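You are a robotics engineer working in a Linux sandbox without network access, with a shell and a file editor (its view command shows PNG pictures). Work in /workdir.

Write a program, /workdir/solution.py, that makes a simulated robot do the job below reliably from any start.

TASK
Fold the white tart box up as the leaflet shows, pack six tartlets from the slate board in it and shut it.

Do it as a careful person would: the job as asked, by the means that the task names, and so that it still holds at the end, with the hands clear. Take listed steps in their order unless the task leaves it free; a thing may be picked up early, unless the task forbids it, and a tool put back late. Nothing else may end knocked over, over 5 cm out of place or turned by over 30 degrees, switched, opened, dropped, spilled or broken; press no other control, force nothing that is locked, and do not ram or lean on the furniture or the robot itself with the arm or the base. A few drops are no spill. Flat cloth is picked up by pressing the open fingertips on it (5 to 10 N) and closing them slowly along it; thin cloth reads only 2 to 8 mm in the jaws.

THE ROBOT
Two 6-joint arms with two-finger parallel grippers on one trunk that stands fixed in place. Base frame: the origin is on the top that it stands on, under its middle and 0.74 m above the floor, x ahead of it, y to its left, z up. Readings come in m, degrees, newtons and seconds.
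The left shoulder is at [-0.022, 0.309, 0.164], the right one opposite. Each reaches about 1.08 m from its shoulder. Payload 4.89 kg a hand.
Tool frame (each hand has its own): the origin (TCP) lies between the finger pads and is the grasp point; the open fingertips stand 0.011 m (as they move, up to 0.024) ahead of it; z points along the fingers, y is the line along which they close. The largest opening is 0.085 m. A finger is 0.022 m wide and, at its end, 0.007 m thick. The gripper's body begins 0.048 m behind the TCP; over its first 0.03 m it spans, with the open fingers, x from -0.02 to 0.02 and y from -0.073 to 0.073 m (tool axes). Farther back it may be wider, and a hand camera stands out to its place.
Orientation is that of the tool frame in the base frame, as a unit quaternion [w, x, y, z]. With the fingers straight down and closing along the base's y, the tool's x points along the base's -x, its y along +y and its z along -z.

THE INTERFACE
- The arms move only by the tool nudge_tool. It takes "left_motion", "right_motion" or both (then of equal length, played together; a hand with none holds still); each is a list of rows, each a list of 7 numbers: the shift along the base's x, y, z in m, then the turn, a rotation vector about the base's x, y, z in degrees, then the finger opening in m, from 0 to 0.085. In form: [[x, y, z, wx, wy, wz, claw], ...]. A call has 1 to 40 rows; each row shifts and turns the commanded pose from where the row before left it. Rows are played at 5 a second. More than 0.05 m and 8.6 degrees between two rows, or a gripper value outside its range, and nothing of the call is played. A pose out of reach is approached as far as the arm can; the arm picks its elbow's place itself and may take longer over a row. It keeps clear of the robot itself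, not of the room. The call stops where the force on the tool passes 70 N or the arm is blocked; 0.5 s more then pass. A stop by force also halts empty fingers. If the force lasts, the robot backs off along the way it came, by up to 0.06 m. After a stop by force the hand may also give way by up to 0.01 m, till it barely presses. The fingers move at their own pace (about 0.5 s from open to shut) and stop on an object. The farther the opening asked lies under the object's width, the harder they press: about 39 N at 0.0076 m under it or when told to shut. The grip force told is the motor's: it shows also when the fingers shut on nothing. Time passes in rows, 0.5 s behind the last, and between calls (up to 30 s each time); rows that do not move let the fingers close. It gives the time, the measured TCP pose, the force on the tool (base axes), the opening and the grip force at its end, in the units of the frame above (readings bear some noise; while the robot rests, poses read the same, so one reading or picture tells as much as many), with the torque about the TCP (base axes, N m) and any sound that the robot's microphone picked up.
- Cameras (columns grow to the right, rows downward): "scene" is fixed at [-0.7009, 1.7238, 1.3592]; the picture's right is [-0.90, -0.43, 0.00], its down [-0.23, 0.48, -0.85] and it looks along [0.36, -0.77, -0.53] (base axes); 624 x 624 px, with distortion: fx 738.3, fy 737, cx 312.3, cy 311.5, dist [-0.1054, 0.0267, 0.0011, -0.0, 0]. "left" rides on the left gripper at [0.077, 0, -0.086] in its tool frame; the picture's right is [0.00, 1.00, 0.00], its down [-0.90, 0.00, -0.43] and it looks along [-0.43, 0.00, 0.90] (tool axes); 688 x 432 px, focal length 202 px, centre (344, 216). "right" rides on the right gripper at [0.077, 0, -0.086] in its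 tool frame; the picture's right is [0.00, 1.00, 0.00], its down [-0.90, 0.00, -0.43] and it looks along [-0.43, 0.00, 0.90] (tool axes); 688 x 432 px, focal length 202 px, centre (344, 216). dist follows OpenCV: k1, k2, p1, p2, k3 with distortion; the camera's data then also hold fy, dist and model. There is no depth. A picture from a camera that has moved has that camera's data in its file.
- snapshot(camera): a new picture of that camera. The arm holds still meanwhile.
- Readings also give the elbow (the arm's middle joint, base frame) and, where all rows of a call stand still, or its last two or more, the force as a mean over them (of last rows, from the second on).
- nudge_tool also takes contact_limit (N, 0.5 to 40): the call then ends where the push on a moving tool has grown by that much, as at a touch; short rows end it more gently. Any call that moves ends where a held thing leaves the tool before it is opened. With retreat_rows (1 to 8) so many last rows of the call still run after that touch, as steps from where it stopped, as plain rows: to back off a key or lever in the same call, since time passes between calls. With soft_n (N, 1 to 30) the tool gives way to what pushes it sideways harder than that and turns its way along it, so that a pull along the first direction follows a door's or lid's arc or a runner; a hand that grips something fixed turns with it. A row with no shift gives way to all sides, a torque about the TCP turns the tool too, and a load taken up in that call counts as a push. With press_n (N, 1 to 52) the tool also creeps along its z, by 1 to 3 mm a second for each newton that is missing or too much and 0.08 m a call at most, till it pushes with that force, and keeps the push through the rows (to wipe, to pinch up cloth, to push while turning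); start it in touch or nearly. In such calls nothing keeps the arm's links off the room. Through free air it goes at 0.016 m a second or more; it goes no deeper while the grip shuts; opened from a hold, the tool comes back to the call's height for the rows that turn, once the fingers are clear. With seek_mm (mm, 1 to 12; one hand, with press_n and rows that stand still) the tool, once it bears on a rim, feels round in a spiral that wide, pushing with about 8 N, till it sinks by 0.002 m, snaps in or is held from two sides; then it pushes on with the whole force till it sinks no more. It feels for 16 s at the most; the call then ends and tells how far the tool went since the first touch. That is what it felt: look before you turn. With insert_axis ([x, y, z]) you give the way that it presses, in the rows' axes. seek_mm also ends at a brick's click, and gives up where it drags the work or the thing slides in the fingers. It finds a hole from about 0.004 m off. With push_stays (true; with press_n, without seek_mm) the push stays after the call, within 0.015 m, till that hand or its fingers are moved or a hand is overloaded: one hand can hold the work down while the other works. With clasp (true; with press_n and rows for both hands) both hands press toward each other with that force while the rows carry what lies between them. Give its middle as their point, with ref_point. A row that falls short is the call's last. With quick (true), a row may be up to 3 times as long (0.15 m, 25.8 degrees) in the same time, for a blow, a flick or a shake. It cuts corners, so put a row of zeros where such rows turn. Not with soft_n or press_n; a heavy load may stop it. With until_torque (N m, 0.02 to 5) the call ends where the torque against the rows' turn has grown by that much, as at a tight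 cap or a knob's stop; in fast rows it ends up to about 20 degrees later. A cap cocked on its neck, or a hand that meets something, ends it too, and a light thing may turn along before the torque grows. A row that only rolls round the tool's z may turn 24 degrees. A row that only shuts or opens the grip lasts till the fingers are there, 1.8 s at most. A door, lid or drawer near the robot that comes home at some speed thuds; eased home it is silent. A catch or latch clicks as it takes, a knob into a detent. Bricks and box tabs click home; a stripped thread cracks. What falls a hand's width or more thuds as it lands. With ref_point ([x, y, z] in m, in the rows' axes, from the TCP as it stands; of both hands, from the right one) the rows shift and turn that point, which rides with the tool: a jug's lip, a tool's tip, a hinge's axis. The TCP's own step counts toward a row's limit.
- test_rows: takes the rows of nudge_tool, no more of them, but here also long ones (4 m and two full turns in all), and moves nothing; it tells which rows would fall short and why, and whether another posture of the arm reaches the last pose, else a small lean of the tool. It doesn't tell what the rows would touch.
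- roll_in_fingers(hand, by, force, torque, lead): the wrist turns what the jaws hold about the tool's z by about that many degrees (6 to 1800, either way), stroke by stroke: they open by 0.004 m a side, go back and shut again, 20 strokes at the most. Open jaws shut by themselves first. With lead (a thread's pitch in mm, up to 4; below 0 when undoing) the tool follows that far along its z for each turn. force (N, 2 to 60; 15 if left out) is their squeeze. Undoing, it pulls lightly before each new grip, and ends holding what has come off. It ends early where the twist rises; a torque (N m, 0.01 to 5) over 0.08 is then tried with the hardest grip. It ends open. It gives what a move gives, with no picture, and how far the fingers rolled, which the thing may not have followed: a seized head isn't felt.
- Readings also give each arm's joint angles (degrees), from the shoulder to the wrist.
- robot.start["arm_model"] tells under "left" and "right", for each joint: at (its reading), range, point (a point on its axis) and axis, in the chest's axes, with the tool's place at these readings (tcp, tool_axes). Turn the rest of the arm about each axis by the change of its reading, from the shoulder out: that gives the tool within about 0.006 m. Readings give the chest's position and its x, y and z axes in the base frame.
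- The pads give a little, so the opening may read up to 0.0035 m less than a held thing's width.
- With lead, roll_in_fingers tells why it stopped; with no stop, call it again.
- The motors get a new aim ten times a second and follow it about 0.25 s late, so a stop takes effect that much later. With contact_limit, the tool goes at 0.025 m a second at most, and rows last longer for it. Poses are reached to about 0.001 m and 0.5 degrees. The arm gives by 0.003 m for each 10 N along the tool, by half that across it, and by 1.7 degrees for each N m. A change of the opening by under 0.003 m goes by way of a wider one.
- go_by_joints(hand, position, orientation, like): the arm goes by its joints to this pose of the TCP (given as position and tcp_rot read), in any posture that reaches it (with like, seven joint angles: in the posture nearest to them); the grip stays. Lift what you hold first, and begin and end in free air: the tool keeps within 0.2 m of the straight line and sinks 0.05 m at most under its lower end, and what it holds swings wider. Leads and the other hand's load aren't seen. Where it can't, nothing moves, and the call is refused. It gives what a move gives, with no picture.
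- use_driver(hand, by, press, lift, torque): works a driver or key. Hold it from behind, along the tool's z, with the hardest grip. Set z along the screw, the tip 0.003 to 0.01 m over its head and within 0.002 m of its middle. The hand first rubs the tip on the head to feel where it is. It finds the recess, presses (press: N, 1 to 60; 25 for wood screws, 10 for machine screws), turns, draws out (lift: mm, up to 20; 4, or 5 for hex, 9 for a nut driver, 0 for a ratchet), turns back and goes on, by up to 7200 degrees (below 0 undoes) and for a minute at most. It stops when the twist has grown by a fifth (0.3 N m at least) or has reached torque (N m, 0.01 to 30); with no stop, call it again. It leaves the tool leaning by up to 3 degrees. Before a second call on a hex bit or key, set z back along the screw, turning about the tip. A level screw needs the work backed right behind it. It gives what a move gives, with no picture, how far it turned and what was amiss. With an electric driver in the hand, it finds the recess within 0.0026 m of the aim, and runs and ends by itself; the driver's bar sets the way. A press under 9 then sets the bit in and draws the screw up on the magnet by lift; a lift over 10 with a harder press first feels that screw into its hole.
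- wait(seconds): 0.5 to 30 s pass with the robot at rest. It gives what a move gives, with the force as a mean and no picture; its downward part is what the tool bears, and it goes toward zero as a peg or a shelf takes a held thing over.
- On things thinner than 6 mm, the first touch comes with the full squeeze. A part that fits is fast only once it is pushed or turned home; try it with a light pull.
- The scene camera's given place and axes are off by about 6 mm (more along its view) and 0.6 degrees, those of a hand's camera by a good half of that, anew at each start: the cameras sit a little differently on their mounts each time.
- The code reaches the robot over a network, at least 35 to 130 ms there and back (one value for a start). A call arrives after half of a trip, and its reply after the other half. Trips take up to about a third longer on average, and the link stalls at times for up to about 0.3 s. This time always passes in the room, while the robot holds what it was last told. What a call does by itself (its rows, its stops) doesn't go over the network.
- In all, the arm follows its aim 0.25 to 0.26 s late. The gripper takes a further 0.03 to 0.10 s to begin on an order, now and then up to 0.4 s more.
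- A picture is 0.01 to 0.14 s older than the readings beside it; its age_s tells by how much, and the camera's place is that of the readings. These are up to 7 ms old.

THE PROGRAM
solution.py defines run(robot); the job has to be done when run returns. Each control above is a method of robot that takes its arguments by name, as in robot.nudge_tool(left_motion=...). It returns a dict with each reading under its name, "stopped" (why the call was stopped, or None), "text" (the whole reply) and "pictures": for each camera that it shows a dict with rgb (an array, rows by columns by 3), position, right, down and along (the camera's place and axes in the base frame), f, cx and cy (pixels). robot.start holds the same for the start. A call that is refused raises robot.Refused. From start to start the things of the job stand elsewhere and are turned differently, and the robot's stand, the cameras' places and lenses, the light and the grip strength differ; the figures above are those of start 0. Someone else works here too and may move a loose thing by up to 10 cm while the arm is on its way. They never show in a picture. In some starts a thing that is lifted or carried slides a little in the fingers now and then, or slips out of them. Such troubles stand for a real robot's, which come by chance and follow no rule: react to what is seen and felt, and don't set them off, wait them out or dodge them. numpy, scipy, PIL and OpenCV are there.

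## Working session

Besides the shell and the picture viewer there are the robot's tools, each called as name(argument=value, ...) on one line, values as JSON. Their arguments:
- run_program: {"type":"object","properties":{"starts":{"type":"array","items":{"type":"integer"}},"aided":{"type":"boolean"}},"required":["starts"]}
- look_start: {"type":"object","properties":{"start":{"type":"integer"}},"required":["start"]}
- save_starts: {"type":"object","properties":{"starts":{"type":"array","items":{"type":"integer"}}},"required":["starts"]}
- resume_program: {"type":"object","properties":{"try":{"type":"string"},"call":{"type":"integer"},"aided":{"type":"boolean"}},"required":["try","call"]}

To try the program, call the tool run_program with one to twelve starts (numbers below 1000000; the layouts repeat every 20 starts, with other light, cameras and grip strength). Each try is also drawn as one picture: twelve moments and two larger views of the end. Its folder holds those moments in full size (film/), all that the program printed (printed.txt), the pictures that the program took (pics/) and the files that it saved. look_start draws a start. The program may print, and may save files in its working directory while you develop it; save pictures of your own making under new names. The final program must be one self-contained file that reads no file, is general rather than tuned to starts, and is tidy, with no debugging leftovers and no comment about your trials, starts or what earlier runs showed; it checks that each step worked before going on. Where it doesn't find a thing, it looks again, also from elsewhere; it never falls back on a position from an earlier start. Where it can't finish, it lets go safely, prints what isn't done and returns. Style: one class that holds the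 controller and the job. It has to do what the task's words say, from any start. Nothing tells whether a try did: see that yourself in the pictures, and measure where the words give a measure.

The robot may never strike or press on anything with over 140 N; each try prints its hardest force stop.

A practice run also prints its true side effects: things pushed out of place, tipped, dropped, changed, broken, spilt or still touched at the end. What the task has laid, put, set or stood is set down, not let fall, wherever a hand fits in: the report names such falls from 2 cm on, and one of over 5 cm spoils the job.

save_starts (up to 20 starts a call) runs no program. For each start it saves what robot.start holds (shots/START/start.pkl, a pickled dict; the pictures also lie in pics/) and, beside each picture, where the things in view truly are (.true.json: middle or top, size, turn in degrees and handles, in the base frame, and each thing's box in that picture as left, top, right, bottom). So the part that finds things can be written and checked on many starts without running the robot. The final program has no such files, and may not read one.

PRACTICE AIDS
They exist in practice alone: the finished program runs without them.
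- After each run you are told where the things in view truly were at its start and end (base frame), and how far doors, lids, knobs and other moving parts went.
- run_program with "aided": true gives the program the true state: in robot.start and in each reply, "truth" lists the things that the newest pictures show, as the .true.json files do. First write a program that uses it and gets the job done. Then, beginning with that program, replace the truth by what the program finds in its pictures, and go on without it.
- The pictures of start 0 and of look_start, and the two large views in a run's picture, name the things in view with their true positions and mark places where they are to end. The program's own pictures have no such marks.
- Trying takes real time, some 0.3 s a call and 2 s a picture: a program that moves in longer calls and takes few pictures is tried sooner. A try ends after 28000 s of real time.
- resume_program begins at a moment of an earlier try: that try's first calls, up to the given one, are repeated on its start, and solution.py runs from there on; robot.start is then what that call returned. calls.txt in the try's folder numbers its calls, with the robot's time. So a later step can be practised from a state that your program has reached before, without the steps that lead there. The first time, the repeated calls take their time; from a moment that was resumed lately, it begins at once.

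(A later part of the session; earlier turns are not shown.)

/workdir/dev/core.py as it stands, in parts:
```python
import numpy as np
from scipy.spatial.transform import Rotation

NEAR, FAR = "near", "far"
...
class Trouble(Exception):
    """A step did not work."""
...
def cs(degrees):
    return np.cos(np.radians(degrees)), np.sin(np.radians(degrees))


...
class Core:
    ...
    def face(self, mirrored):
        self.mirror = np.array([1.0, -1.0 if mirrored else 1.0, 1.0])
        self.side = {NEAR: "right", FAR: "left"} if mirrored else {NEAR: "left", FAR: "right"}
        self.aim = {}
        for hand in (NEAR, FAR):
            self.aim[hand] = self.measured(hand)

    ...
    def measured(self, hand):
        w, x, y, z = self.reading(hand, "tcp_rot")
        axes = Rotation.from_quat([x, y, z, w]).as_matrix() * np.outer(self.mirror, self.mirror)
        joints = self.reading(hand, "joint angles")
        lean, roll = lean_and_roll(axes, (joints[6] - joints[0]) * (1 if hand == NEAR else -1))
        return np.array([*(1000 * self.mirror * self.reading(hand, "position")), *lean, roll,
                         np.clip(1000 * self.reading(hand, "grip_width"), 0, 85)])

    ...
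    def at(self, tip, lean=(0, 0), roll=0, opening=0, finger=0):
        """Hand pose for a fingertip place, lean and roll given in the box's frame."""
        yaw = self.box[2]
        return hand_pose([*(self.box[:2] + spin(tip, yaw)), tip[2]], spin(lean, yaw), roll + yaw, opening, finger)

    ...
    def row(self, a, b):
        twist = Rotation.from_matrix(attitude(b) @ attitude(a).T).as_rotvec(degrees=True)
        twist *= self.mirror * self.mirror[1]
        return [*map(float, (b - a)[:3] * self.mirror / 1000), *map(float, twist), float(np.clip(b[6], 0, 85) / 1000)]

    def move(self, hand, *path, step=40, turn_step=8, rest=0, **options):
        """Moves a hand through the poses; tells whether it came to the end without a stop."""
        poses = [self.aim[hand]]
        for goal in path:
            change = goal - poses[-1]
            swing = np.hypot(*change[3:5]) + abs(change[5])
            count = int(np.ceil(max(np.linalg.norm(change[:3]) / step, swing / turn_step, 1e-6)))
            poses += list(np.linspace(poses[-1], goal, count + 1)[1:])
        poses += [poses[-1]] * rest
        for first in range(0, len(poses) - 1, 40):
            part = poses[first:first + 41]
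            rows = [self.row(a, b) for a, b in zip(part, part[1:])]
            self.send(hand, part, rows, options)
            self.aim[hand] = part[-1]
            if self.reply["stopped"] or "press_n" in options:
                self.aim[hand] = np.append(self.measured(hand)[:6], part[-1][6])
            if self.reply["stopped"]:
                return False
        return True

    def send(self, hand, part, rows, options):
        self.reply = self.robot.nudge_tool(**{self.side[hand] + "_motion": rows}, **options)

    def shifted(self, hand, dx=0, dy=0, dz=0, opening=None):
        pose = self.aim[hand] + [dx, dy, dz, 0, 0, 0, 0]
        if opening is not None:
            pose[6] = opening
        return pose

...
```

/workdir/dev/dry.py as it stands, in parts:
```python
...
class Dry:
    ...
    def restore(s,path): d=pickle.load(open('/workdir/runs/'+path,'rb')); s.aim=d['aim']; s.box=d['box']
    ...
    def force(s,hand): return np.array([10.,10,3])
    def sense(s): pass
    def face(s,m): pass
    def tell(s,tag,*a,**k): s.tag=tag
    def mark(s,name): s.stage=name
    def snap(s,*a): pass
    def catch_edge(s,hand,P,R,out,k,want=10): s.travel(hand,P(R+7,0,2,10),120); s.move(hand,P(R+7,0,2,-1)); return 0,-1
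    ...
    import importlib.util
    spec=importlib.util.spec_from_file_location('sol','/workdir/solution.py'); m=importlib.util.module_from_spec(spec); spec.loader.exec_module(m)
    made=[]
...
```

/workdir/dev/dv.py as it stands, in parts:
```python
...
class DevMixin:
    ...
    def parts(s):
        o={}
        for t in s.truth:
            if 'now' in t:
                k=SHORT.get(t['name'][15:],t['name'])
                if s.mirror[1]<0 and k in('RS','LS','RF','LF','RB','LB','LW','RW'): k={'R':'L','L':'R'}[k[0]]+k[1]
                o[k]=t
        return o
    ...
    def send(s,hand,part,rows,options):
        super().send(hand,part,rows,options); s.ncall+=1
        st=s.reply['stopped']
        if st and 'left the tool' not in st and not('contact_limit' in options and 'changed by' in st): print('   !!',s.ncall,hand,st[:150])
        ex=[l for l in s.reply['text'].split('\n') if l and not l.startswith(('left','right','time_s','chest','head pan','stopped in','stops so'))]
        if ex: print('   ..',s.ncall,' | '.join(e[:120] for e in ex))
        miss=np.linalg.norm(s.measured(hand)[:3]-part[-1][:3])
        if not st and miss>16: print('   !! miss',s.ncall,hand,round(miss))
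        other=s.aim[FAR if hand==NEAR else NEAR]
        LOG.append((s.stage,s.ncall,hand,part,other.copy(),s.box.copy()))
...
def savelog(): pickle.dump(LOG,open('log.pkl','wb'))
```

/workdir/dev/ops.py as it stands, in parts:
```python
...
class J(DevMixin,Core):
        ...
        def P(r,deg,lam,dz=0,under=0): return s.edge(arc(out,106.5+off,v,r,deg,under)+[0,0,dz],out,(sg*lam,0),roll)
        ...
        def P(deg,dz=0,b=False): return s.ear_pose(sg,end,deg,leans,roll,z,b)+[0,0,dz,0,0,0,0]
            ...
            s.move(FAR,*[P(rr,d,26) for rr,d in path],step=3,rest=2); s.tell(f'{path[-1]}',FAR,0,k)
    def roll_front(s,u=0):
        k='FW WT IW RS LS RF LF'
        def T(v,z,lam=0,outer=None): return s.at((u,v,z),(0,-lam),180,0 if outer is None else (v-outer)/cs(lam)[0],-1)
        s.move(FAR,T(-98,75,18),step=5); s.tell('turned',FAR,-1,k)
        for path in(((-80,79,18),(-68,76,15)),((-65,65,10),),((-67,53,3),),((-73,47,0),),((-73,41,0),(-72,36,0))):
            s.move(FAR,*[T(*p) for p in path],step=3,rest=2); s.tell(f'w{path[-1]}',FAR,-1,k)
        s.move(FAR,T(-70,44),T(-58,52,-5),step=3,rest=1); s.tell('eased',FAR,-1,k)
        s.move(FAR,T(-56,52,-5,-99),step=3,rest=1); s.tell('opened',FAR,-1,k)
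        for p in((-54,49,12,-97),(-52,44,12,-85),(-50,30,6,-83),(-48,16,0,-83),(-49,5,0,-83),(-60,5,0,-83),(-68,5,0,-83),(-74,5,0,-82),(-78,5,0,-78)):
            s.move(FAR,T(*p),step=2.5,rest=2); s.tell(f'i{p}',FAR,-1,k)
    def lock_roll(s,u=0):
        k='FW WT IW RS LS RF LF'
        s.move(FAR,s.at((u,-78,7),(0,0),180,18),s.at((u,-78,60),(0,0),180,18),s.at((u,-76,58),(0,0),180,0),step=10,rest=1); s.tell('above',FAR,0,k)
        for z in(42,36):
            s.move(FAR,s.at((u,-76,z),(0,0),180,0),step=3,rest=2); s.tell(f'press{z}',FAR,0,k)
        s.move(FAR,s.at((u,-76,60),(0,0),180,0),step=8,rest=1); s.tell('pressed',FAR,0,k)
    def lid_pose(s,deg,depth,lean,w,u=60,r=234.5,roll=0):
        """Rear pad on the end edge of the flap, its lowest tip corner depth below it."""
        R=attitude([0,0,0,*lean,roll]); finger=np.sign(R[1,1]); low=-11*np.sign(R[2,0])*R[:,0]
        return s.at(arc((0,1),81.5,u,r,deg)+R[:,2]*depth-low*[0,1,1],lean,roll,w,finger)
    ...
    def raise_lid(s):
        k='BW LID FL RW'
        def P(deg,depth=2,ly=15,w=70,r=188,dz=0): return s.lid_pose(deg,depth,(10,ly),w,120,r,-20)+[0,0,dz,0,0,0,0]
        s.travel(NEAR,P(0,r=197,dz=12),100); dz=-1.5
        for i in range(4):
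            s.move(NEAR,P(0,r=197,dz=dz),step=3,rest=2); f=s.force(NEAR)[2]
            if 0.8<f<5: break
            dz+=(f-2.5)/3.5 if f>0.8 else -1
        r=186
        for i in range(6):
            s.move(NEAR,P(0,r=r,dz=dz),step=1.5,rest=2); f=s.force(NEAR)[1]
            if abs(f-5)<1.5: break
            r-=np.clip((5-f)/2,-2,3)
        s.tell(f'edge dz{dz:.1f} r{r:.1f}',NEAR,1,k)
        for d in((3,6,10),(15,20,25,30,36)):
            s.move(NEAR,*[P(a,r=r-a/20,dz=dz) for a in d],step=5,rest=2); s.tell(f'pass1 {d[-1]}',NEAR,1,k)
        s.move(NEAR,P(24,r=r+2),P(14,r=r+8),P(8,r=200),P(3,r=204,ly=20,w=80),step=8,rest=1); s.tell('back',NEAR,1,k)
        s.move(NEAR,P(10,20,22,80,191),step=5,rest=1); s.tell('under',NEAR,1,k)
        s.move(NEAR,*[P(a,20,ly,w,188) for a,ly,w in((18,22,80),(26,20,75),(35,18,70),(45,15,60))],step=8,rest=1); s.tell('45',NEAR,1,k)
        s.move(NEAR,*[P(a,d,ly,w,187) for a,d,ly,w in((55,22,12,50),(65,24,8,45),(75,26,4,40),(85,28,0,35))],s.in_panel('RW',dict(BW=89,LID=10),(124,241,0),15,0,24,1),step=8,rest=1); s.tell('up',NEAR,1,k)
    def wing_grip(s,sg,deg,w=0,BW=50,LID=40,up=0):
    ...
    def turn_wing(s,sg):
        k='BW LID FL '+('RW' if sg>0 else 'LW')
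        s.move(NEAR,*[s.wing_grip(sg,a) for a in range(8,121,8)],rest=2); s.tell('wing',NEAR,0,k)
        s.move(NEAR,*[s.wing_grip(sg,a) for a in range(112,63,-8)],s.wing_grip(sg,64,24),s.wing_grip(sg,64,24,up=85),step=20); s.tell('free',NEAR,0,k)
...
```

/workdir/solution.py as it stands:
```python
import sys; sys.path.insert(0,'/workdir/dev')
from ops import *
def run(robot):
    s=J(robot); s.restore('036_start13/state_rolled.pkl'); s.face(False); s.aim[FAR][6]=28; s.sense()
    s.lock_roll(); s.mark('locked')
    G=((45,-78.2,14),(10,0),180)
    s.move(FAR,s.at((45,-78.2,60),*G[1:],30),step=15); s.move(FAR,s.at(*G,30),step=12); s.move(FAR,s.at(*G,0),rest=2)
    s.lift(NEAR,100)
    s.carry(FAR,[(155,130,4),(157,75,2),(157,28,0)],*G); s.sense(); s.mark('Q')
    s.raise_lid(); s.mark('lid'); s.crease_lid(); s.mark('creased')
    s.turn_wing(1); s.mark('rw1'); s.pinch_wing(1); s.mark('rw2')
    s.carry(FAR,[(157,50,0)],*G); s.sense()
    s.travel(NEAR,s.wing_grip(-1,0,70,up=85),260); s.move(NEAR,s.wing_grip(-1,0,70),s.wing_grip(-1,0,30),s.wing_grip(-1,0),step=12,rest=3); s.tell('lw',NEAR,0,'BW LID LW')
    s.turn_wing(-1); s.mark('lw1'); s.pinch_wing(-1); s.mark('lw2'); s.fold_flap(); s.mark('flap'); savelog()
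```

resume_program(try="036_start13", call=225, aided=true)

```text
start 13: the program ran to its end; ended at 607 s after 55 calls; force stops 2, the hardest at 70 N; side effects: tart box inner is still touched; picture: runs/037_start13/film.png
truly, at the start (base frame, m): white tart box middle [0.066, 0.167, 0.002], turned -11.0 degrees; tartlet middle [0.216, -0.138, 0.021], turned 109.0 degrees; white tart box inside top [0.066, 0.169, 0.003], turned -11.0 degrees; tartlet middle [0.231, -0.216, 0.021], turned 156.0 degrees; tartlet middle [0.155, -0.231, 0.021], turned 62.0 degrees; tartlet middle [0.078, -0.246, 0.021], turned -32.0 degrees; tartlet middle [0.063, -0.167, 0.021], turned -79.0 degrees; tartlet middle [0.14, -0.152, 0.021], turned 15.0 degrees; tart box leaflet middle [0.451, 0.106, 0.133], turned -95.0 degrees; white tart box right front ear middle [0.171, 0.037, 0.002], turned to -0.0 degrees (shut 90.0, open 0.0); white tart box right side middle [0.192, 0.142, 0.002], turned to 0.0 degrees (shut 90.0, open 0.0); slate board middle [0.147, -0.192, 0.006], turned -79.0 degrees; white tart box right back ear middle [0.213, 0.243, 0.002], turned to 0.0 degrees (shut 90.0, open 0.0); white tart box wall top middle [0.04, 0.04, 0.002], turned to -0.0 degrees (shut 90.0, open 0.0); white tart box inner wall middle [0.035, 0.015, 0.002], turned to 0.0 degrees (shut 90.0, open 0.0); white tart box front wall middle [0.045, 0.065, 0.002], turned to -0.0 degrees (shut 90.0, open 0.0)
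truly, at the end (base frame, m): white tart box middle [0.161, 0.107, 0.002], turned 0.0 degrees; tartlet middle [0.216, -0.138, 0.021], turned 109.0 degrees; white tart box inside top [0.161, 0.109, 0.003], turned 0.0 degrees; tartlet middle [0.231, -0.216, 0.021], turned 156.0 degrees; tartlet middle [0.155, -0.231, 0.021], turned 62.0 degrees; tartlet middle [0.078, -0.246, 0.021], turned -32.0 degrees; tartlet middle [0.063, -0.167, 0.021], turned -79.0 degrees; tartlet middle [0.14, -0.152, 0.021], turned 15.0 degrees; white tart box inner wall middle [0.16, -0.025, 0.027], turned to 56.3 degrees (shut 90.0, open 0.0); white tart box right front ear middle [0.245, 0.018, 0.029], turned to 69.0 degrees (shut 90.0, open 0.0); white tart box wall top middle [0.16, -0.022, 0.003], turned to 33.1 degrees (shut 90.0, open 0.0); white tart box front wall middle [0.16, 0.003, 0.001], turned to -0.2 degrees (shut 90.0, open 0.0); white tart box left front ear middle [0.077, 0.027, 0.029], turned to 85.4 degrees (shut 90.0, open 0.0); white tart box right side middle [0.271, 0.106, 0.024], turned to 79.0 degrees (shut 90.0, open 0.0); slate board middle [0.147, -0.192, 0.006], turned -79.0 degrees; white tart box left side middle [0.05, 0.108, 0.024], turned to 79.2 degrees (shut 90.0, open 0.0)
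truly, parts that move: white tart box right front ear turns from 90 (shut) to 0 (open) degrees: -0 at the start, -0 to 104.3 on the way, 69 at the end; white tart box right side turns from 90 (shut) to 0 (open) degrees: 0 at the start, 0 to 89.7 on the way, 79 at the end; white tart box right back ear turns from 90 (shut) to 0 (open) degrees: 0 at the start, 0 to 84.9 on the way, 84.2 at the end; white tart box wall top turns from 90 (shut) to 0 (open) degrees: -0 at the start, -0 to 94.4 on the way, 33.1 at the end; white tart box inner wall turns from 90 (shut) to 0 (open) degrees: 0 at the start, 0 to 81.4 on the way, 56.3 at the end; white tart box front wall turns from 90 (shut) to 0 (open) degrees: -0 at the start, -1.7 to 92.9 on the way, -0.2 at the end; white tart box back wall turns from 90 (shut) to 0 (open) degrees: 0.3 at the start, -0.1 to 2.9 on the way, -0 at the end; white tart box left front ear turns from 90 (shut) to 0 (open) degrees: 88 at the start, 85.4 to 104.6 on the way, 85.4 at the end
[0.7, 0.6, -0.2] w79.5 BW=0 LID=-0 RW=1 [166.7, 89.7, -3.1] 
22:under [117.6, 265.5, 16.1] F[1.0, 0.7, 1.2] w79.5 BW=0 LID=-0 RW=1 [166.7, 89.7, -3.1] 
23:45 [115.6, 212.9, 114.9] F[-0.3, 0.9, -0.3] w59.9 BW=0 LID=-0 RW=1 [166.7, 89.7, -3.1] 
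24:up [124.4, 66.0, 158.4] F[-0.1, -0.0, 0.8] w23.9 BW=0 [166.6, 89.2, -3.2] 
== lid at call 24
25:gripped [124.0, 64.7, 157.8] F[-0.1, -0.0, -0.3] w0.0 BW=0 [166.6, 89.2, -3.2] 
26:creased [123.5, 81.4, 121.0] F[-0.0, -0.4, 0.4] w0.0 BW=0 RW=1 [166.7, 89.3, -3.2] 
27:upright [123.4, 110.9, 148.7] F[0.0, -0.2, -0.0] w0.0 RW=1 [166.9, 89.1, -3.3] 
== creased at call 27
28:wing [91.6, 92.8, 147.6] F[0.3, 0.1, -0.1] w0.0 BW=0 RW=1 [167.0, 89.2, -3.3] 
29:free [110.9, 92.8, 233.8] F[-0.5, -0.2, -0.1] w24.3 BW=0 [167.0, 89.0, -3.3] 
== rw1 at call 29
31:astride [104.6, 99.4, 150.5] F[-0.1, -0.8, -0.2] w83.1 BW=0 RW=0 [166.9, 88.8, -3.3] 
32:pinch90 [92.0, 95.7, 150.1] F[0.1, -0.2, 0.0] w49.2 BW=0 RW=0 [166.9, 88.8, -3.3] 
33:pinch135 [80.1, 99.4, 150.3] F[0.1, 0.1, -0.1] w28.5 BW=0 RW=0 [167.0, 88.8, -3.3] 
34:pinch170 [78.3, 107.7, 150.5] F[-0.1, 0.3, 0.2] w8.2 BW=0 RW=0 [167.0, 88.8, -3.3] 
35:flat [77.9, 110.4, 150.5] F[-0.1, -0.2, -0.1] w0.1 BW=0 RW=0 [167.0, 88.8, -3.3] 
36:free [96.2, 96.7, 235.5] F[0.1, -0.7, 0.7] w75.9 BW=0 [167.0, 88.6, -3.5] 
== rw2 at call 36
37:slid [46.3, -74.9, 17.9] F[0.5, 4.2, 10.6] w3.2 RS=79 [160.6, 108.4, -0.3] 
42:lw [-124.2, 110.1, 150.3] F[-0.2, -0.1, -0.1] w0.0 BW=-0 LW=0 [160.6, 107.8, -0.4] 
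43:wing [-92.9, 91.3, 150.4] F[-0.0, -0.0, -0.5] w0.0 BW=-0 LW=0 [160.6, 107.8, -0.4] 
44:free [-112.1, 91.1, 234.7] F[-0.2, 0.6, 0.1] w23.9 BW=-0 [160.6, 107.6, -0.3] 
== lw1 at call 44
46:astride [-104.5, 98.8, 153.5] F[0.3, 1.6, -1.0] w83.8 BW=-0 LW=0 [160.6, 107.4, -0.3] 
47:pinch90 [-92.4, 95.5, 152.6] F[-0.2, -0.1, 0.1] w49.7 BW=-0 LW=0 [160.6, 107.4, -0.3] 
48:pinch135 [-80.0, 98.3, 152.2] F[-0.1, 0.2, 0.0] w28.8 BW=-0 LW=0 [160.6, 107.4, -0.3] 
49:pinch170 [-77.1, 107.6, 152.2] F[-0.0, -0.3, 0.0] w8.9 BW=-0 LW=0 [160.6, 107.2, -0.4] 
50:flat [-77.2, 110.1, 152.3] F[0.0, 0.0, 0.0] w0.0 BW=-0 LW=0 [160.6, 107.2, -0.4] 
51:free [-95.8, 96.7, 237.9] F[0.1, 0.3, -0.2] w75.9 BW=-0 [160.6, 107.2, -0.4] 
== lw2 at call 51
53:gripped [-10.0, 110.1, 200.9] F[-0.0, -0.2, 0.1] w0.0 BW=-0 [160.6, 107.2, -0.4] 
54:flap [-9.3, 226.3, 127.7] F[0.2, 0.3, -0.3] w0.0 BW=-0 LID=0 LW=0 [160.6, 107.2, -0.4] 
55:free [-8.5, 143.5, 213.8] F[-0.2, -0.3, 0.1] w80.4 BW=-0 [160.6, 107.2, -0.4] 
== flap at call 55
```

```bash
cd /workdir; cat runs/037_start13/printed.txt
```

```text
1:above [0.3, -76.4, 22.4] F[0.4, 1.2, 2.8] w19.1 FW=88 WT=89 IW=70 RS=89 LS=89 RF=90 LF=90 [132.8, 201.6, -0.2] 
2:press42 [-0.3, -77.0, 42.1] F[-1.8, -1.8, -8.3] w13.0 FW=88 WT=83 IW=81 RS=89 LS=89 RF=90 LF=90 [132.6, 202.2, -0.4] tilt3
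3:press36 [-0.4, -78.1, 37.1] F[-2.7, -4.2, -6.4] w13.0 FW=89 WT=83 IW=81 RS=89 LS=89 RF=90 LF=90 [132.6, 202.8, -0.5] tilt1
   !! 4 far stopped in row 4 (left hand): the force on the tool passed its limit at 70 N (the readings are from after the stop); the commanded pose is now the mea
4:pressed [1.6, -76.5, 62.9] F[0.9, 1.7, 0.2] w0.0 FW=53 WT=55 IW=46 RS=79 LS=80 RF=87 LF=86 [132.8, 202.0, 0.0] 
== locked at call 4
   !! 6 far stopped in row 4 (right hand): the force on the tool passed its limit at 70 N (the readings are from after the stop); the commanded pose is now the me
10:slid [45.7, -73.0, 19.3] F[0.4, 6.9, 15.1] w3.7 RS=79 [166.4, 90.4, -3.0] 
== Q at call 10
18:edge dz0.4 r186.0 [120.7, 273.5, 2.4] F[-0.0, 3.5, 6.0] w71.6 BW=0 LID=-0 RW=1 [166.7, 89.7, -3.1] 
19:pass1 10 [119.5, 268.7, 32.6] F[0.0, -0.2, 0.2] w70.4 BW=0 LID=-0 RW=1 [166.7, 89.7, -3.1] 
20:pass1 36 [119.5, 233.3, 107.5] F[0.2, -0.1, 0.3] w70.4 BW=0 LID=-0 RW=1 [166.7, 89.7, -3.1] 
21:back [120.3, 288.4, 9.7] F[0.7, 0.6, -0.2] w79.5 BW=0 LID=-0 RW=1 [166.7, 89.7, -3.1] 
22:under [117.6, 265.5, 16.1] F[1.0, 0.7, 1.2] w79.5 BW=0 LID=-0 RW=1 [166.7, 89.7, -3.1] 
23:45 [115.6, 212.9, 114.9] F[-0.3, 0.9, -0.3] w59.9 BW=0 LID=-0 RW=1 [166.7, 89.7, -3.1] 
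24:up [124.4, 66.0, 158.4] F[-0.1, -0.0, 0.8] w23.9 BW=0 [166.6, 89.2, -3.2] 
== lid at call 24
25:gripped [124.0, 64.7, 157.8] F[-0.1, -0.0, -0.3] w0.0 BW=0 [166.6, 89.2, -3.2] 
26:creased [123.5, 81.4, 121.0] F[-0.0, -0.4, 0.4] w0.0 BW=0 RW=1 [166.7, 89.3, -3.2] 
27:upright [123.4, 110.9, 148.7] F[0.0, -0.2, -0.0] w0.0 RW=1 [166.9, 89.1, -3.3] 
== creased at call 27
28:wing [91.6, 92.8, 147.6] F[0.3, 0.1, -0.1] w0.0 BW=0 RW=1 [167.0, 89.2, -3.3] 
29:free [110.9, 92.8, 233.8] F[-0.5, -0.2, -0.1] w24.3 BW=0 [167.0, 89.0, -3.3] 
== rw1 at call 29
31:astride [104.6, 99.4, 150.5] F[-0.1, -0.8, -0.2] w83.1 BW=0 RW=0 [166.9, 88.8, -3.3] 
32:pinch90 [92.0, 95.7, 150.1] F[0.1, -0.2, 0.0] w49.2 BW=0 RW=0 [166.9, 88.8, -3.3] 
33:pinch135 [80.1, 99.4, 150.3] F[0.1, 0.1, -0.1] w28.5 BW=0 RW=0 [167.0, 88.8, -3.3] 
34:pinch170 [78.3, 107.7, 150.5] F[-0.1, 0.3, 0.2] w8.2 BW=0 RW=0 [167.0, 88.8, -3.3] 
35:flat [77.9, 110.4, 150.5] F[-0.1, -0.2, -0.1] w0.1 BW=0 RW=0 [167.0, 88.8, -3.3] 
36:free [96.2, 96.7, 235.5] F[0.1, -0.7, 0.7] w75.9 BW=0 [167.0, 88.6, -3.5] 
== rw2 at call 36
37:slid [46.3, -74.9, 17.9] F[0.5, 4.2, 10.6] w3.2 RS=79 [160.6, 108.4, -0.3] 
42:lw [-124.2, 110.1, 150.3] F[-0.2, -0.1, -0.1] w0.0 BW=-0 LW=0 [160.6, 107.8, -0.4] 
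43:wing [-92.9, 91.3, 150.4] F[-0.0, -0.0, -0.5] w0.0 BW=-0 LW=0 [160.6, 107.8, -0.4] 
44:free [-112.1, 91.1, 234.7] F[-0.2, 0.6, 0.1] w23.9 BW=-0 [160.6, 107.6, -0.3] 
== lw1 at call 44
46:astride [-104.5, 98.8, 153.5] F[0.3, 1.6, -1.0] w83.8 BW=-0 LW=0 [160.6, 107.4, -0.3] 
47:pinch90 [-92.4, 95.5, 152.6] F[-0.2, -0.1, 0.1] w49.7 BW=-0 LW=0 [160.6, 107.4, -0.3] 
48:pinch135 [-80.0, 98.3, 152.2] F[-0.1, 0.2, 0.0] w28.8 BW=-0 LW=0 [160.6, 107.4, -0.3] 
49:pinch170 [-77.1, 107.6, 152.2] F[-0.0, -0.3, 0.0] w8.9 BW=-0 LW=0 [160.6, 107.2, -0.4] 
50:flat [-77.2, 110.1, 152.3] F[0.0, 0.0, 0.0] w0.0 BW=-0 LW=0 [160.6, 107.2, -0.4] 
51:free [-95.8, 96.7, 237.9] F[0.1, 0.3, -0.2] w75.9 BW=-0 [160.6, 107.2, -0.4] 
== lw2 at call 51
53:gripped [-10.0, 110.1, 200.9] F[-0.0, -0.2, 0.1] w0.0 BW=-0 [160.6, 107.2, -0.4] 
54:flap [-9.3, 226.3, 127.7] F[0.2, 0.3, -0.3] w0.0 BW=-0 LID=0 LW=0 [160.6, 107.2, -0.4] 
55:free [-8.5, 143.5, 213.8] F[-0.2, -0.3, 0.1] w80.4 BW=-0 [160.6, 107.2, -0.4] 
== flap at call 55
```

```bash
cd /workdir; grep -rh "left the tool" runs/*/printed.txt | head -3; python - <<'E'
s=open('dev/core.py').read()
a=s.index("        for first in range(0, len(poses) - 1, 40):"); b=s.index("    def send(self")
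s=s[:a]+'''        while len(poses) > 1:
            part = poses[:41]
            self.send(hand, part, [self.row(a, b) for a, b in zip(part, part[1:])], options)
            self.aim[hand] = part[-1]
            stop = self.reply["stopped"]
            if stop or "press_n" in options:
                self.aim[hand] = np.append(self.measured(hand)[:6], part[-1][6])
            if stop and (carrying or "left the tool" not in stop):
                return False
            if stop:
                done = int(re.search(r"row (\\d+)", stop).group(1))
                poses = self.steps([self.aim[hand], *poses[min(done + 1, len(poses) - 1):]], step, turn_step)
            else:
                poses = poses[40:]
        return True

'''+s[b:]
a=s.index("    def move(self"); b=s.index("        while len(poses) > 1:")
s=s[:a]+'''    @staticmethod
    def steps(path, step, turn_step):
        poses = [path[0]]
        for goal in path[1:]:
            change = goal - poses[-1]
            swing = np.hypot(*change[3:5]) + abs(change[5])
            count = int(np.ceil(max(np.linalg.norm(change[:3]) / step, swing / turn_step, 1e-6)))
            poses += list(np.linspace(poses[-1], goal, count + 1)[1:])
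        return poses

    def move(self, hand, *path, step=40, turn_step=8, rest=0, carrying=False, **options):
        """Moves a hand through the poses; tells whether it came to the end without a stop."""
        poses = self.steps([self.aim[hand], *path], step, turn_step)
        poses += [poses[-1]] * rest
'''+s[b:]
s=s.replace("import numpy as np\n","import re\n\nimport numpy as np\n",1)
open('dev/core.py','w').write(s)

s=open('dev/dv.py').read()
s=s.replace("if st and 'left the tool' not in st and not(","if st and not(").replace("print('   !!',s.ncall,hand,st[:150])","print('   !!',s.ncall,hand,st[:110])")
s=s.replace("    def snap(s","    def need(s,**rng):\n        P=s.parts()\n        for k,(a,b) in rng.items():\n            if k in P and not a<=P[k]['now']<=b: savelog(); raise Trouble(f'{k} {P[k][\"now\"]}')\n    def snap(s")
open('dev/dv.py','w').write(s)

s=open('dev/ops.py').read()
a=s.index("    def roll_front"); b=s.index("    def lid_pose")
s=s[:a]+'''    def roll_front(s,u=0):
        k='FW WT IW RS LS RF LF'
        def T(v,z,lam=0,outer=None): return s.at((u,v,z),(0,-lam),180,0 if outer is None else (v-outer)/cs(lam)[0],-1)
        def go(*path,step=3): s.move(FAR,*[T(*p) for p in path],step=step,rest=2); s.tell(f'{path[-1]}',FAR,-1,k)
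        go((-98,75,18),step=5); go((-80,79,18),(-66,78,18),(-60,70,20))
        go((-60,70,22,-100)); go((-56,58,22,-96)); go((-53,46,18,-85)); go((-55,36,12,-84)); go((-58,27,6,-84)); go((-60,8,0,-84))
        for attempt in range(2):
            go((-68,6,0,-83),step=2); go((-78.5,6,0,-78.5),step=2)
            if s.measured(FAR)[6]<10.5: return
            go((-66,10,0,-85),(-56,40,15,-85),(-66,53,22,-84),step=6); go((-67,42,22,-84)); go((-67,36,22,-84)); go((-60,40,15,-85),(-52,20,0,-84),(-52,6,0,-84),step=5)
    def lock_roll(s,u=0):
        k='FW WT IW RS LS RF LF'
        s.move(FAR,s.shifted(FAR,opening=20),rest=1)
        s.move(FAR,s.at((u,-78,60),(0,0),180,20),s.at((u,-76,58),(0,0),180,0),step=10,rest=1); s.tell('above',FAR,0,k); s.need(FW=(85,95))
        for z in(42,36):
            s.move(FAR,s.at((u,-76,z),(0,0),180,0),step=3,rest=2); s.tell(f'press{z}',FAR,0,k)
        s.move(FAR,s.at((u,-76,60),(0,0),180,0),step=8,rest=1); s.tell('pressed',FAR,0,k); s.need(FW=(85,95))
'''+s[b:]
s=s.replace("s.tell(f'pass1 {d[-1]}',NEAR,1,k)","s.tell(f'pass1 {d[-1]}',NEAR,1,k); s.need(BW=(2,50))")
s=s.replace("s.tell('up',NEAR,1,k)","s.tell('up',NEAR,1,k); s.need(BW=(70,100))")
s=s.replace("s.tell('wing',NEAR,0,k)","s.tell('wing',NEAR,0,k); s.need(**{k[-2:]:(80,150)})")
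open('dev/ops.py','w').write(s)
s=open('solution.py').read()
s=s.replace("s.restore('036_start13/state_rolled.pkl'); s.face(False); s.aim[FAR][6]=28; s.sense()","s.restore('031_start13/state_raised.pkl'); s.sense(); s.roll_front()")
open('solution.py','w').write(s)
E
sed -i 's/    def sense(s): pass/    def sense(s): pass\n    def need(s,**k): pass/' dev/dry.py; python dev/dry.py 5
```

```text
   !! 23 near stopped in row 4 (left hand): the held thing left the tool; the commanded pose is now the measured one
locked:carry far leaf 0 [206, -50, 38, 10, 0, 180, 0]
Q:raise_lid near leaf 3 [268, 281, 24, 10, 15, -20, 70]
rw2:carry far leaf 0 [206, -45, 38, 10, 0, 180, 0]
64 calls
```

resume_program(try="031_start13", call=203, aided=true)

```text
start 13: the program crashed; ended at 456 s after 30 calls; force stops 0; side effects: tart box is still touched; tart box inner is still touched; picture: runs/038_start13/film.png
truly, at the start (base frame, m): white tart box middle [0.066, 0.167, 0.002], turned -11.0 degrees; tartlet middle [0.216, -0.138, 0.021], turned 109.0 degrees; white tart box inside top [0.066, 0.169, 0.003], turned -11.0 degrees; tartlet middle [0.231, -0.216, 0.021], turned 156.0 degrees; tartlet middle [0.155, -0.231, 0.021], turned 62.0 degrees; tartlet middle [0.078, -0.246, 0.021], turned -32.0 degrees; tartlet middle [0.063, -0.167, 0.021], turned -79.0 degrees; tartlet middle [0.14, -0.152, 0.021], turned 15.0 degrees; tart box leaflet middle [0.451, 0.106, 0.133], turned -95.0 degrees; white tart box right front ear middle [0.171, 0.037, 0.002], turned to -0.0 degrees (shut 90.0, open 0.0); white tart box right side middle [0.192, 0.142, 0.002], turned to 0.0 degrees (shut 90.0, open 0.0); slate board middle [0.147, -0.192, 0.006], turned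 -79.0 degrees; white tart box right back ear middle [0.213, 0.243, 0.002], turned to 0.0 degrees (shut 90.0, open 0.0); white tart box wall top middle [0.04, 0.04, 0.002], turned to -0.0 degrees (shut 90.0, open 0.0); white tart box inner wall middle [0.035, 0.015, 0.002], turned to 0.0 degrees (shut 90.0, open 0.0); white tart box front wall middle [0.045, 0.065, 0.002], turned to -0.0 degrees (shut 90.0, open 0.0)
truly, at the end (base frame, m): white tart box middle [0.132, 0.203, 0.002], turned -1.0 degrees; white tart box inside top [0.132, 0.205, 0.003], turned -1.0 degrees; tartlet middle [0.231, -0.216, 0.021], turned 156.0 degrees; tartlet middle [0.155, -0.231, 0.021], turned 62.0 degrees; tartlet middle [0.063, -0.167, 0.021], turned -79.0 degrees; tartlet middle [0.14, -0.152, 0.021], turned 15.0 degrees; white tart box inner wall middle [0.131, 0.12, 0.052], turned to 79.8 degrees (shut 90.0, open 0.0); white tart box right back ear middle [0.219, 0.282, 0.028], turned to 84.9 degrees (shut 90.0, open 0.0); white tart box wall top middle [0.131, 0.099, 0.044], turned to 26.9 degrees (shut 90.0, open 0.0); white tart box right side middle [0.243, 0.202, 0.024], turned to 79.2 degrees (shut 90.0, open 0.0); white tart box front wall middle [0.131, 0.11, 0.021], turned to 60.5 degrees (shut 90.0, open 0.0); white tart box left front ear middle [0.049, 0.124, 0.029], turned to 86.0 degrees (shut 90.0, open 0.0); white tart box right front ear middle [0.214, 0.122, 0.029], turned to 86.7 degrees (shut 90.0, open 0.0); white tart box back wall middle [0.134, 0.307, 0.002], turned to 0.4 degrees (shut 90.0, open 0.0); white tart box left side middle [0.022, 0.204, 0.024], turned to 79.9 degrees (shut 90.0, open 0.0); white tart box left back ear middle [0.048,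 0.284, 0.028], turned to 84.9 degrees (shut 90.0, open 0.0)
truly, parts that move: white tart box right front ear turns from 90 (shut) to 0 (open) degrees: -0 at the start, -0 to 111.6 on the way, 86.7 at the end; white tart box right side turns from 90 (shut) to 0 (open) degrees: 0 at the start, 0 to 88.3 on the way, 79.2 at the end; white tart box right back ear turns from 90 (shut) to 0 (open) degrees: 0 at the start, 0 to 84.9 on the way, 84.9 at the end; white tart box wall top turns from 90 (shut) to 0 (open) degrees: -0 at the start, -0 to 54.3 on the way, 26.9 at the end; white tart box inner wall turns from 90 (shut) to 0 (open) degrees: 0 at the start, 0 to 127.7 on the way, 79.8 at the end; white tart box front wall turns from 90 (shut) to 0 (open) degrees: -0 at the start, -0 to 94 on the way, 60.5 at the end; white tart box back wall turns from 90 (shut) to 0 (open) degrees: 0.3 at the start, 0.3 to 0.4 on the way, 0.4 at the end; white tart box left front ear turns from 90 (shut) to 0 (open) degrees: 88 at the start, 85.9 to 110.5 on the way, 86 at the end
he commanded pose is now the measured one
   !! 17 far stopped in row 5 (right hand): the held thing left the tool; the commanded pose is now the measured one
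   !! 18 far stopped in row 5 (right hand): the held thing left the tool; the commanded pose is now the measured one
   !! 19 far stopped in row 5 (right hand): the held thing left the tool; the commanded pose is now the measured one
   !! 20 far stopped in row 5 (right hand): the held thing left the tool; the commanded pose is now the measured one
   !! 21 far stopped in row 5 (right hand): the held thing left the tool; the commanded pose is now the measured one
   !! 22 far stopped in row 4 (right hand): the held thing left the tool; the commanded pose is now the measured one
   !! 23 far stopped in row 4 (right hand): the held thing left the tool; the commanded pose is now the measured one
   !! 24 far stopped in row 4 (right hand): the held thing left the tool; the commanded pose is now the measured one
25:(-68, 6, 0, -83) [0.5, -51.0, 11.2] F[-0.3, 12.1, 7.5] w41.2 FW=90 WT=41 IW=125 RS=88 LS=88 RF=90 LF=90 [132.2, 202.2, -0.6] 
   !! 26 far stopped in row 2 (right hand): the held thing left the tool; the commanded pose is now the measured one
   !! 27 far stopped in row 5 (right hand): the held thing left the tool; the commanded pose is now the measured one
28:(-78.5, 6, 0, -78.5) [0.0, -76.3, 9.8] F[0.4, -11.4, 15.6] w10.2 FW=91 WT=54 IW=123 RS=88 LS=88 RF=90 LF=90 [132.2, 202.6, -0.8] 
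30:above [-0.2, -76.8, 56.8] F[0.1, -0.9, 0.4] w0.0 FW=60 WT=27 IW=80 RS=79 LS=80 RF=87 LF=86 [132.2, 202.8, -0.6] 
Traceback (most recent call last):
  File "solution.py", line 5, in run
    s.lock_roll(); s.mark('locked')
    ~~~~~~~~~~~^^
  File "/workdir/dev/ops.py", line 100, in lock_roll
    s.move(FAR,s.at((u,-78,60),(0,0),180,20),s.at((u,-76,58),(0,0),180,0),step=10,rest=1); s.tell('above',FAR,0,k); s.need(FW=(85,95))
                                                                                                                    ~~~~~~^^^^^^^^^^^^
  File "/workdir/dev/dv.py", line 48, in need
    if k in P and not a<=P[k]['now']<=b: savelog(); raise Trouble(f'{k} {P[k]["now"]}')
                                                    ^^^^^^^^^^^^^^^^^^^^^^^^^^^^^^^^^^^
core.Trouble: FW 60.5
```

```bash
cd /workdir; ls; ls dev; ls runs | tail -20; cat dev/core.py
```

```text
dev
pics
runs
shots
solution.py
start0
__pycache__
an.py
card.py
core.py
dry.py
dv.py
geo.py
lib.py
model.py
ops.py
space.py
019_start17
020_start13
021_start13
022_start13
023_start13
024_start13
025_start13
026_start13
027_start13
028_start13
029_start13
030_start13
031_start13
032_start13
033_start13
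034_start13
035_start13
036_start13
037_start13
038_start13
import re

import numpy as np
from scipy.spatial.transform import Rotation

NEAR, FAR = "near", "far"
UP = np.array([0.0, 0.0, 1.0])
DOWNWARD = np.diag([-1.0, 1.0, -1.0])
NEAR_FOOT = np.array([60.0, 420.0])
ELBOW_ROOM = 272


class Trouble(Exception):
    """A step did not work."""


def turn(axis, degrees):
    axis = np.asarray(axis, float)
    return Rotation.from_rotvec(axis / np.linalg.norm(axis) * np.radians(degrees)).as_matrix()


def cs(degrees):
    return np.cos(np.radians(degrees)), np.sin(np.radians(degrees))


def spin(xy, degrees):
    c, s = cs(degrees)
    return np.array([c * xy[0] - s * xy[1], s * xy[0] + c * xy[1]])


def attitude(pose):
    """Tool axes of a pose [x, y, z, lean x, lean y, roll, opening]."""
    lean = Rotation.from_rotvec(np.radians([-pose[4], pose[3], 0.0])).as_matrix()
    return lean @ turn(UP, pose[5]) @ DOWNWARD


def tip_offset(opening, finger):
    depth = np.interp(opening, [0, 20, 40, 60, 85], [24, 24.2, 22.5, 19, 11])
    return np.array([0.0, finger * opening / 2, depth])


def lean_and_roll(axes, about):
    """Lean and roll of tool axes; of the rolls that fit, the one nearest to about."""
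    tilt = np.degrees(np.arccos(np.clip(-axes[2, 2], -1, 1)))
    lean = -axes[:2, 2] * tilt / max(np.hypot(*axes[:2, 2]), 1e-9)
    across = attitude([0, 0, 0, *lean, 0]).T @ axes[:, 1]
    return lean, about + (np.degrees(np.arctan2(across[0], across[1])) - about + 180) % 360 - 180


def hand_pose(tip, lean=(0, 0), roll=0, opening=0, finger=0):
    pose = np.array([0, 0, 0, lean[0], lean[1], roll, opening], float)
    pose[:3] = np.asarray(tip, float) - attitude(pose) @ tip_offset(opening, finger)
    return pose


class Core:
    def __init__(self, robot, mirrored=False):
        self.robot = robot
        self.reply = robot.start
        self.box = np.zeros(3)
        self.face(mirrored)

    def face(self, mirrored):
        self.mirror = np.array([1.0, -1.0 if mirrored else 1.0, 1.0])
        self.side = {NEAR: "right", FAR: "left"} if mirrored else {NEAR: "left", FAR: "right"}
        self.aim = {}
        for hand in (NEAR, FAR):
            self.aim[hand] = self.measured(hand)

    def reading(self, hand, name):
        return self.reply[self.side[hand] + "_" + name]

    def measured(self, hand):
        w, x, y, z = self.reading(hand, "tcp_rot")
        axes = Rotation.from_quat([x, y, z, w]).as_matrix() * np.outer(self.mirror, self.mirror)
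        joints = self.reading(hand, "joint angles")
        lean, roll = lean_and_roll(axes, (joints[6] - joints[0]) * (1 if hand == NEAR else -1))
        return np.array([*(1000 * self.mirror * self.reading(hand, "position")), *lean, roll,
                         np.clip(1000 * self.reading(hand, "grip_width"), 0, 85)])

    def force(self, hand):
        """Force on a hand in the box's axes."""
        key = self.side[hand] + "_mean force"
        force = self.mirror * (self.reply[key] if key in self.reply else self.reading(hand, "ft_force"))
        return np.array([*spin(force, -self.box[2]), force[2]])

    def at(self, tip, lean=(0, 0), roll=0, opening=0, finger=0):
        """Hand pose for a fingertip place, lean and roll given in the box's frame."""
        yaw = self.box[2]
        return hand_pose([*(self.box[:2] + spin(tip, yaw)), tip[2]], spin(lean, yaw), roll + yaw, opening, finger)

    def tip(self, hand, finger=0):
        pose = self.measured(hand)
        point = pose[:3] + attitude(pose) @ tip_offset(pose[6], finger)
        return np.array([*spin(point[:2] - self.box[:2], -self.box[2]), point[2]])

    def row(self, a, b):
        twist = Rotation.from_matrix(attitude(b) @ attitude(a).T).as_rotvec(degrees=True)
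        twist *= self.mirror * self.mirror[1]
        return [*map(float, (b - a)[:3] * self.mirror / 1000), *map(float, twist), float(np.clip(b[6], 0, 85) / 1000)]

    @staticmethod
    def steps(path, step, turn_step):
        poses = [path[0]]
        for goal in path[1:]:
            change = goal - poses[-1]
            swing = np.hypot(*change[3:5]) + abs(change[5])
            count = int(np.ceil(max(np.linalg.norm(change[:3]) / step, swing / turn_step, 1e-6)))
            poses += list(np.linspace(poses[-1], goal, count + 1)[1:])
        return poses

    def move(self, hand, *path, step=40, turn_step=8, rest=0, carrying=False, **options):
        """Moves a hand through the poses; tells whether it came to the end without a stop."""
        poses = self.steps([self.aim[hand], *path], step, turn_step)
        poses += [poses[-1]] * rest
        while len(poses) > 1:
            part = poses[:41]
            self.send(hand, part, [self.row(a, b) for a, b in zip(part, part[1:])], options)
            self.aim[hand] = part[-1]
            stop = self.reply["stopped"]
            if stop or "press_n" in options:
                self.aim[hand] = np.append(self.measured(hand)[:6], part[-1][6])
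            if stop and (carrying or "left the tool" not in stop):
                return False
            if stop:
                done = int(re.search(r"row (\d+)", stop).group(1))
                poses = self.steps([self.aim[hand], *poses[min(done + 1, len(poses) - 1):]], step, turn_step)
            else:
                poses = poses[40:]
        return True

    def send(self, hand, part, rows, options):
        self.reply = self.robot.nudge_tool(**{self.side[hand] + "_motion": rows}, **options)

    def shifted(self, hand, dx=0, dy=0, dz=0, opening=None):
        pose = self.aim[hand] + [dx, dy, dz, 0, 0, 0, 0]
        if opening is not None:
            pose[6] = opening
        return pose

    def miss(self, hand):
        return np.linalg.norm((self.measured(hand) - self.aim[hand])[:3])

    def settle(self, hand):
        """Brings a hand that is in free air exactly to its aim."""
        goal = self.aim[hand]
        for _ in range(3):
            if self.miss(hand) > 1.5:
                self.move(hand, rest=3)
            if self.miss(hand) <= 1.5:
                return True
            self.aim[hand] = np.append(self.measured(hand)[:6], goal[6])
            self.move(hand, goal, step=10, rest=1)
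        return self.miss(hand) <= 3

    def way_round(self, start, goal):
        """Poses that keep the near hand at a distance from its own shoulder."""
        ends = [pose[:2] - NEAR_FOOT for pose in (start, goal)]
        bearings = [np.arctan2(x, -y) for x, y in ends]
        radii = [max(np.linalg.norm(end), ELBOW_ROOM) for end in ends]
        count = int(abs(bearings[1] - bearings[0]) / 0.2)
        poses = []
        for share in np.linspace(0, 1, count + 2)[1:-1] if count > 1 else []:
            pose = start + share * (goal - start)
            bearing, radius = np.interp(share, [0, 1], bearings), np.interp(share, [0, 1], radii)
            pose[:2] = NEAR_FOOT + radius * np.array([np.sin(bearing), -np.cos(bearing)])
            pose[3:5] = start[3:5] * max(0, 1 - 3 * share) + goal[3:5] * max(0, 3 * share - 2)
            poses.append(pose)
        return poses

    def travel(self, hand, goal, height=150):
        """Up, across and down to a pose."""
        start, over = self.aim[hand].copy(), goal.copy()
        start[2] = max(start[2], height)
        over[2] = max(over[2], height)
        between = self.way_round(start, over) if hand == NEAR else []
        return (self.move(hand, start, *between, over) and self.settle(hand)
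                and self.move(hand, goal, step=25, rest=1) and self.settle(hand))

    def press(self, hand, newtons, **options):
        return self.move(hand, rest=4, press_n=newtons, insert_axis=[0, 0, -1], **options)

    def hold(self, hand, uv, lean, roll, newtons=30):
        self.travel(hand, self.at((*uv, 12), lean, roll))
        self.move(hand, self.at((*uv, -3), lean, roll), step=2, contact_limit=3)
        self.press(hand, newtons, push_stays=True)
```

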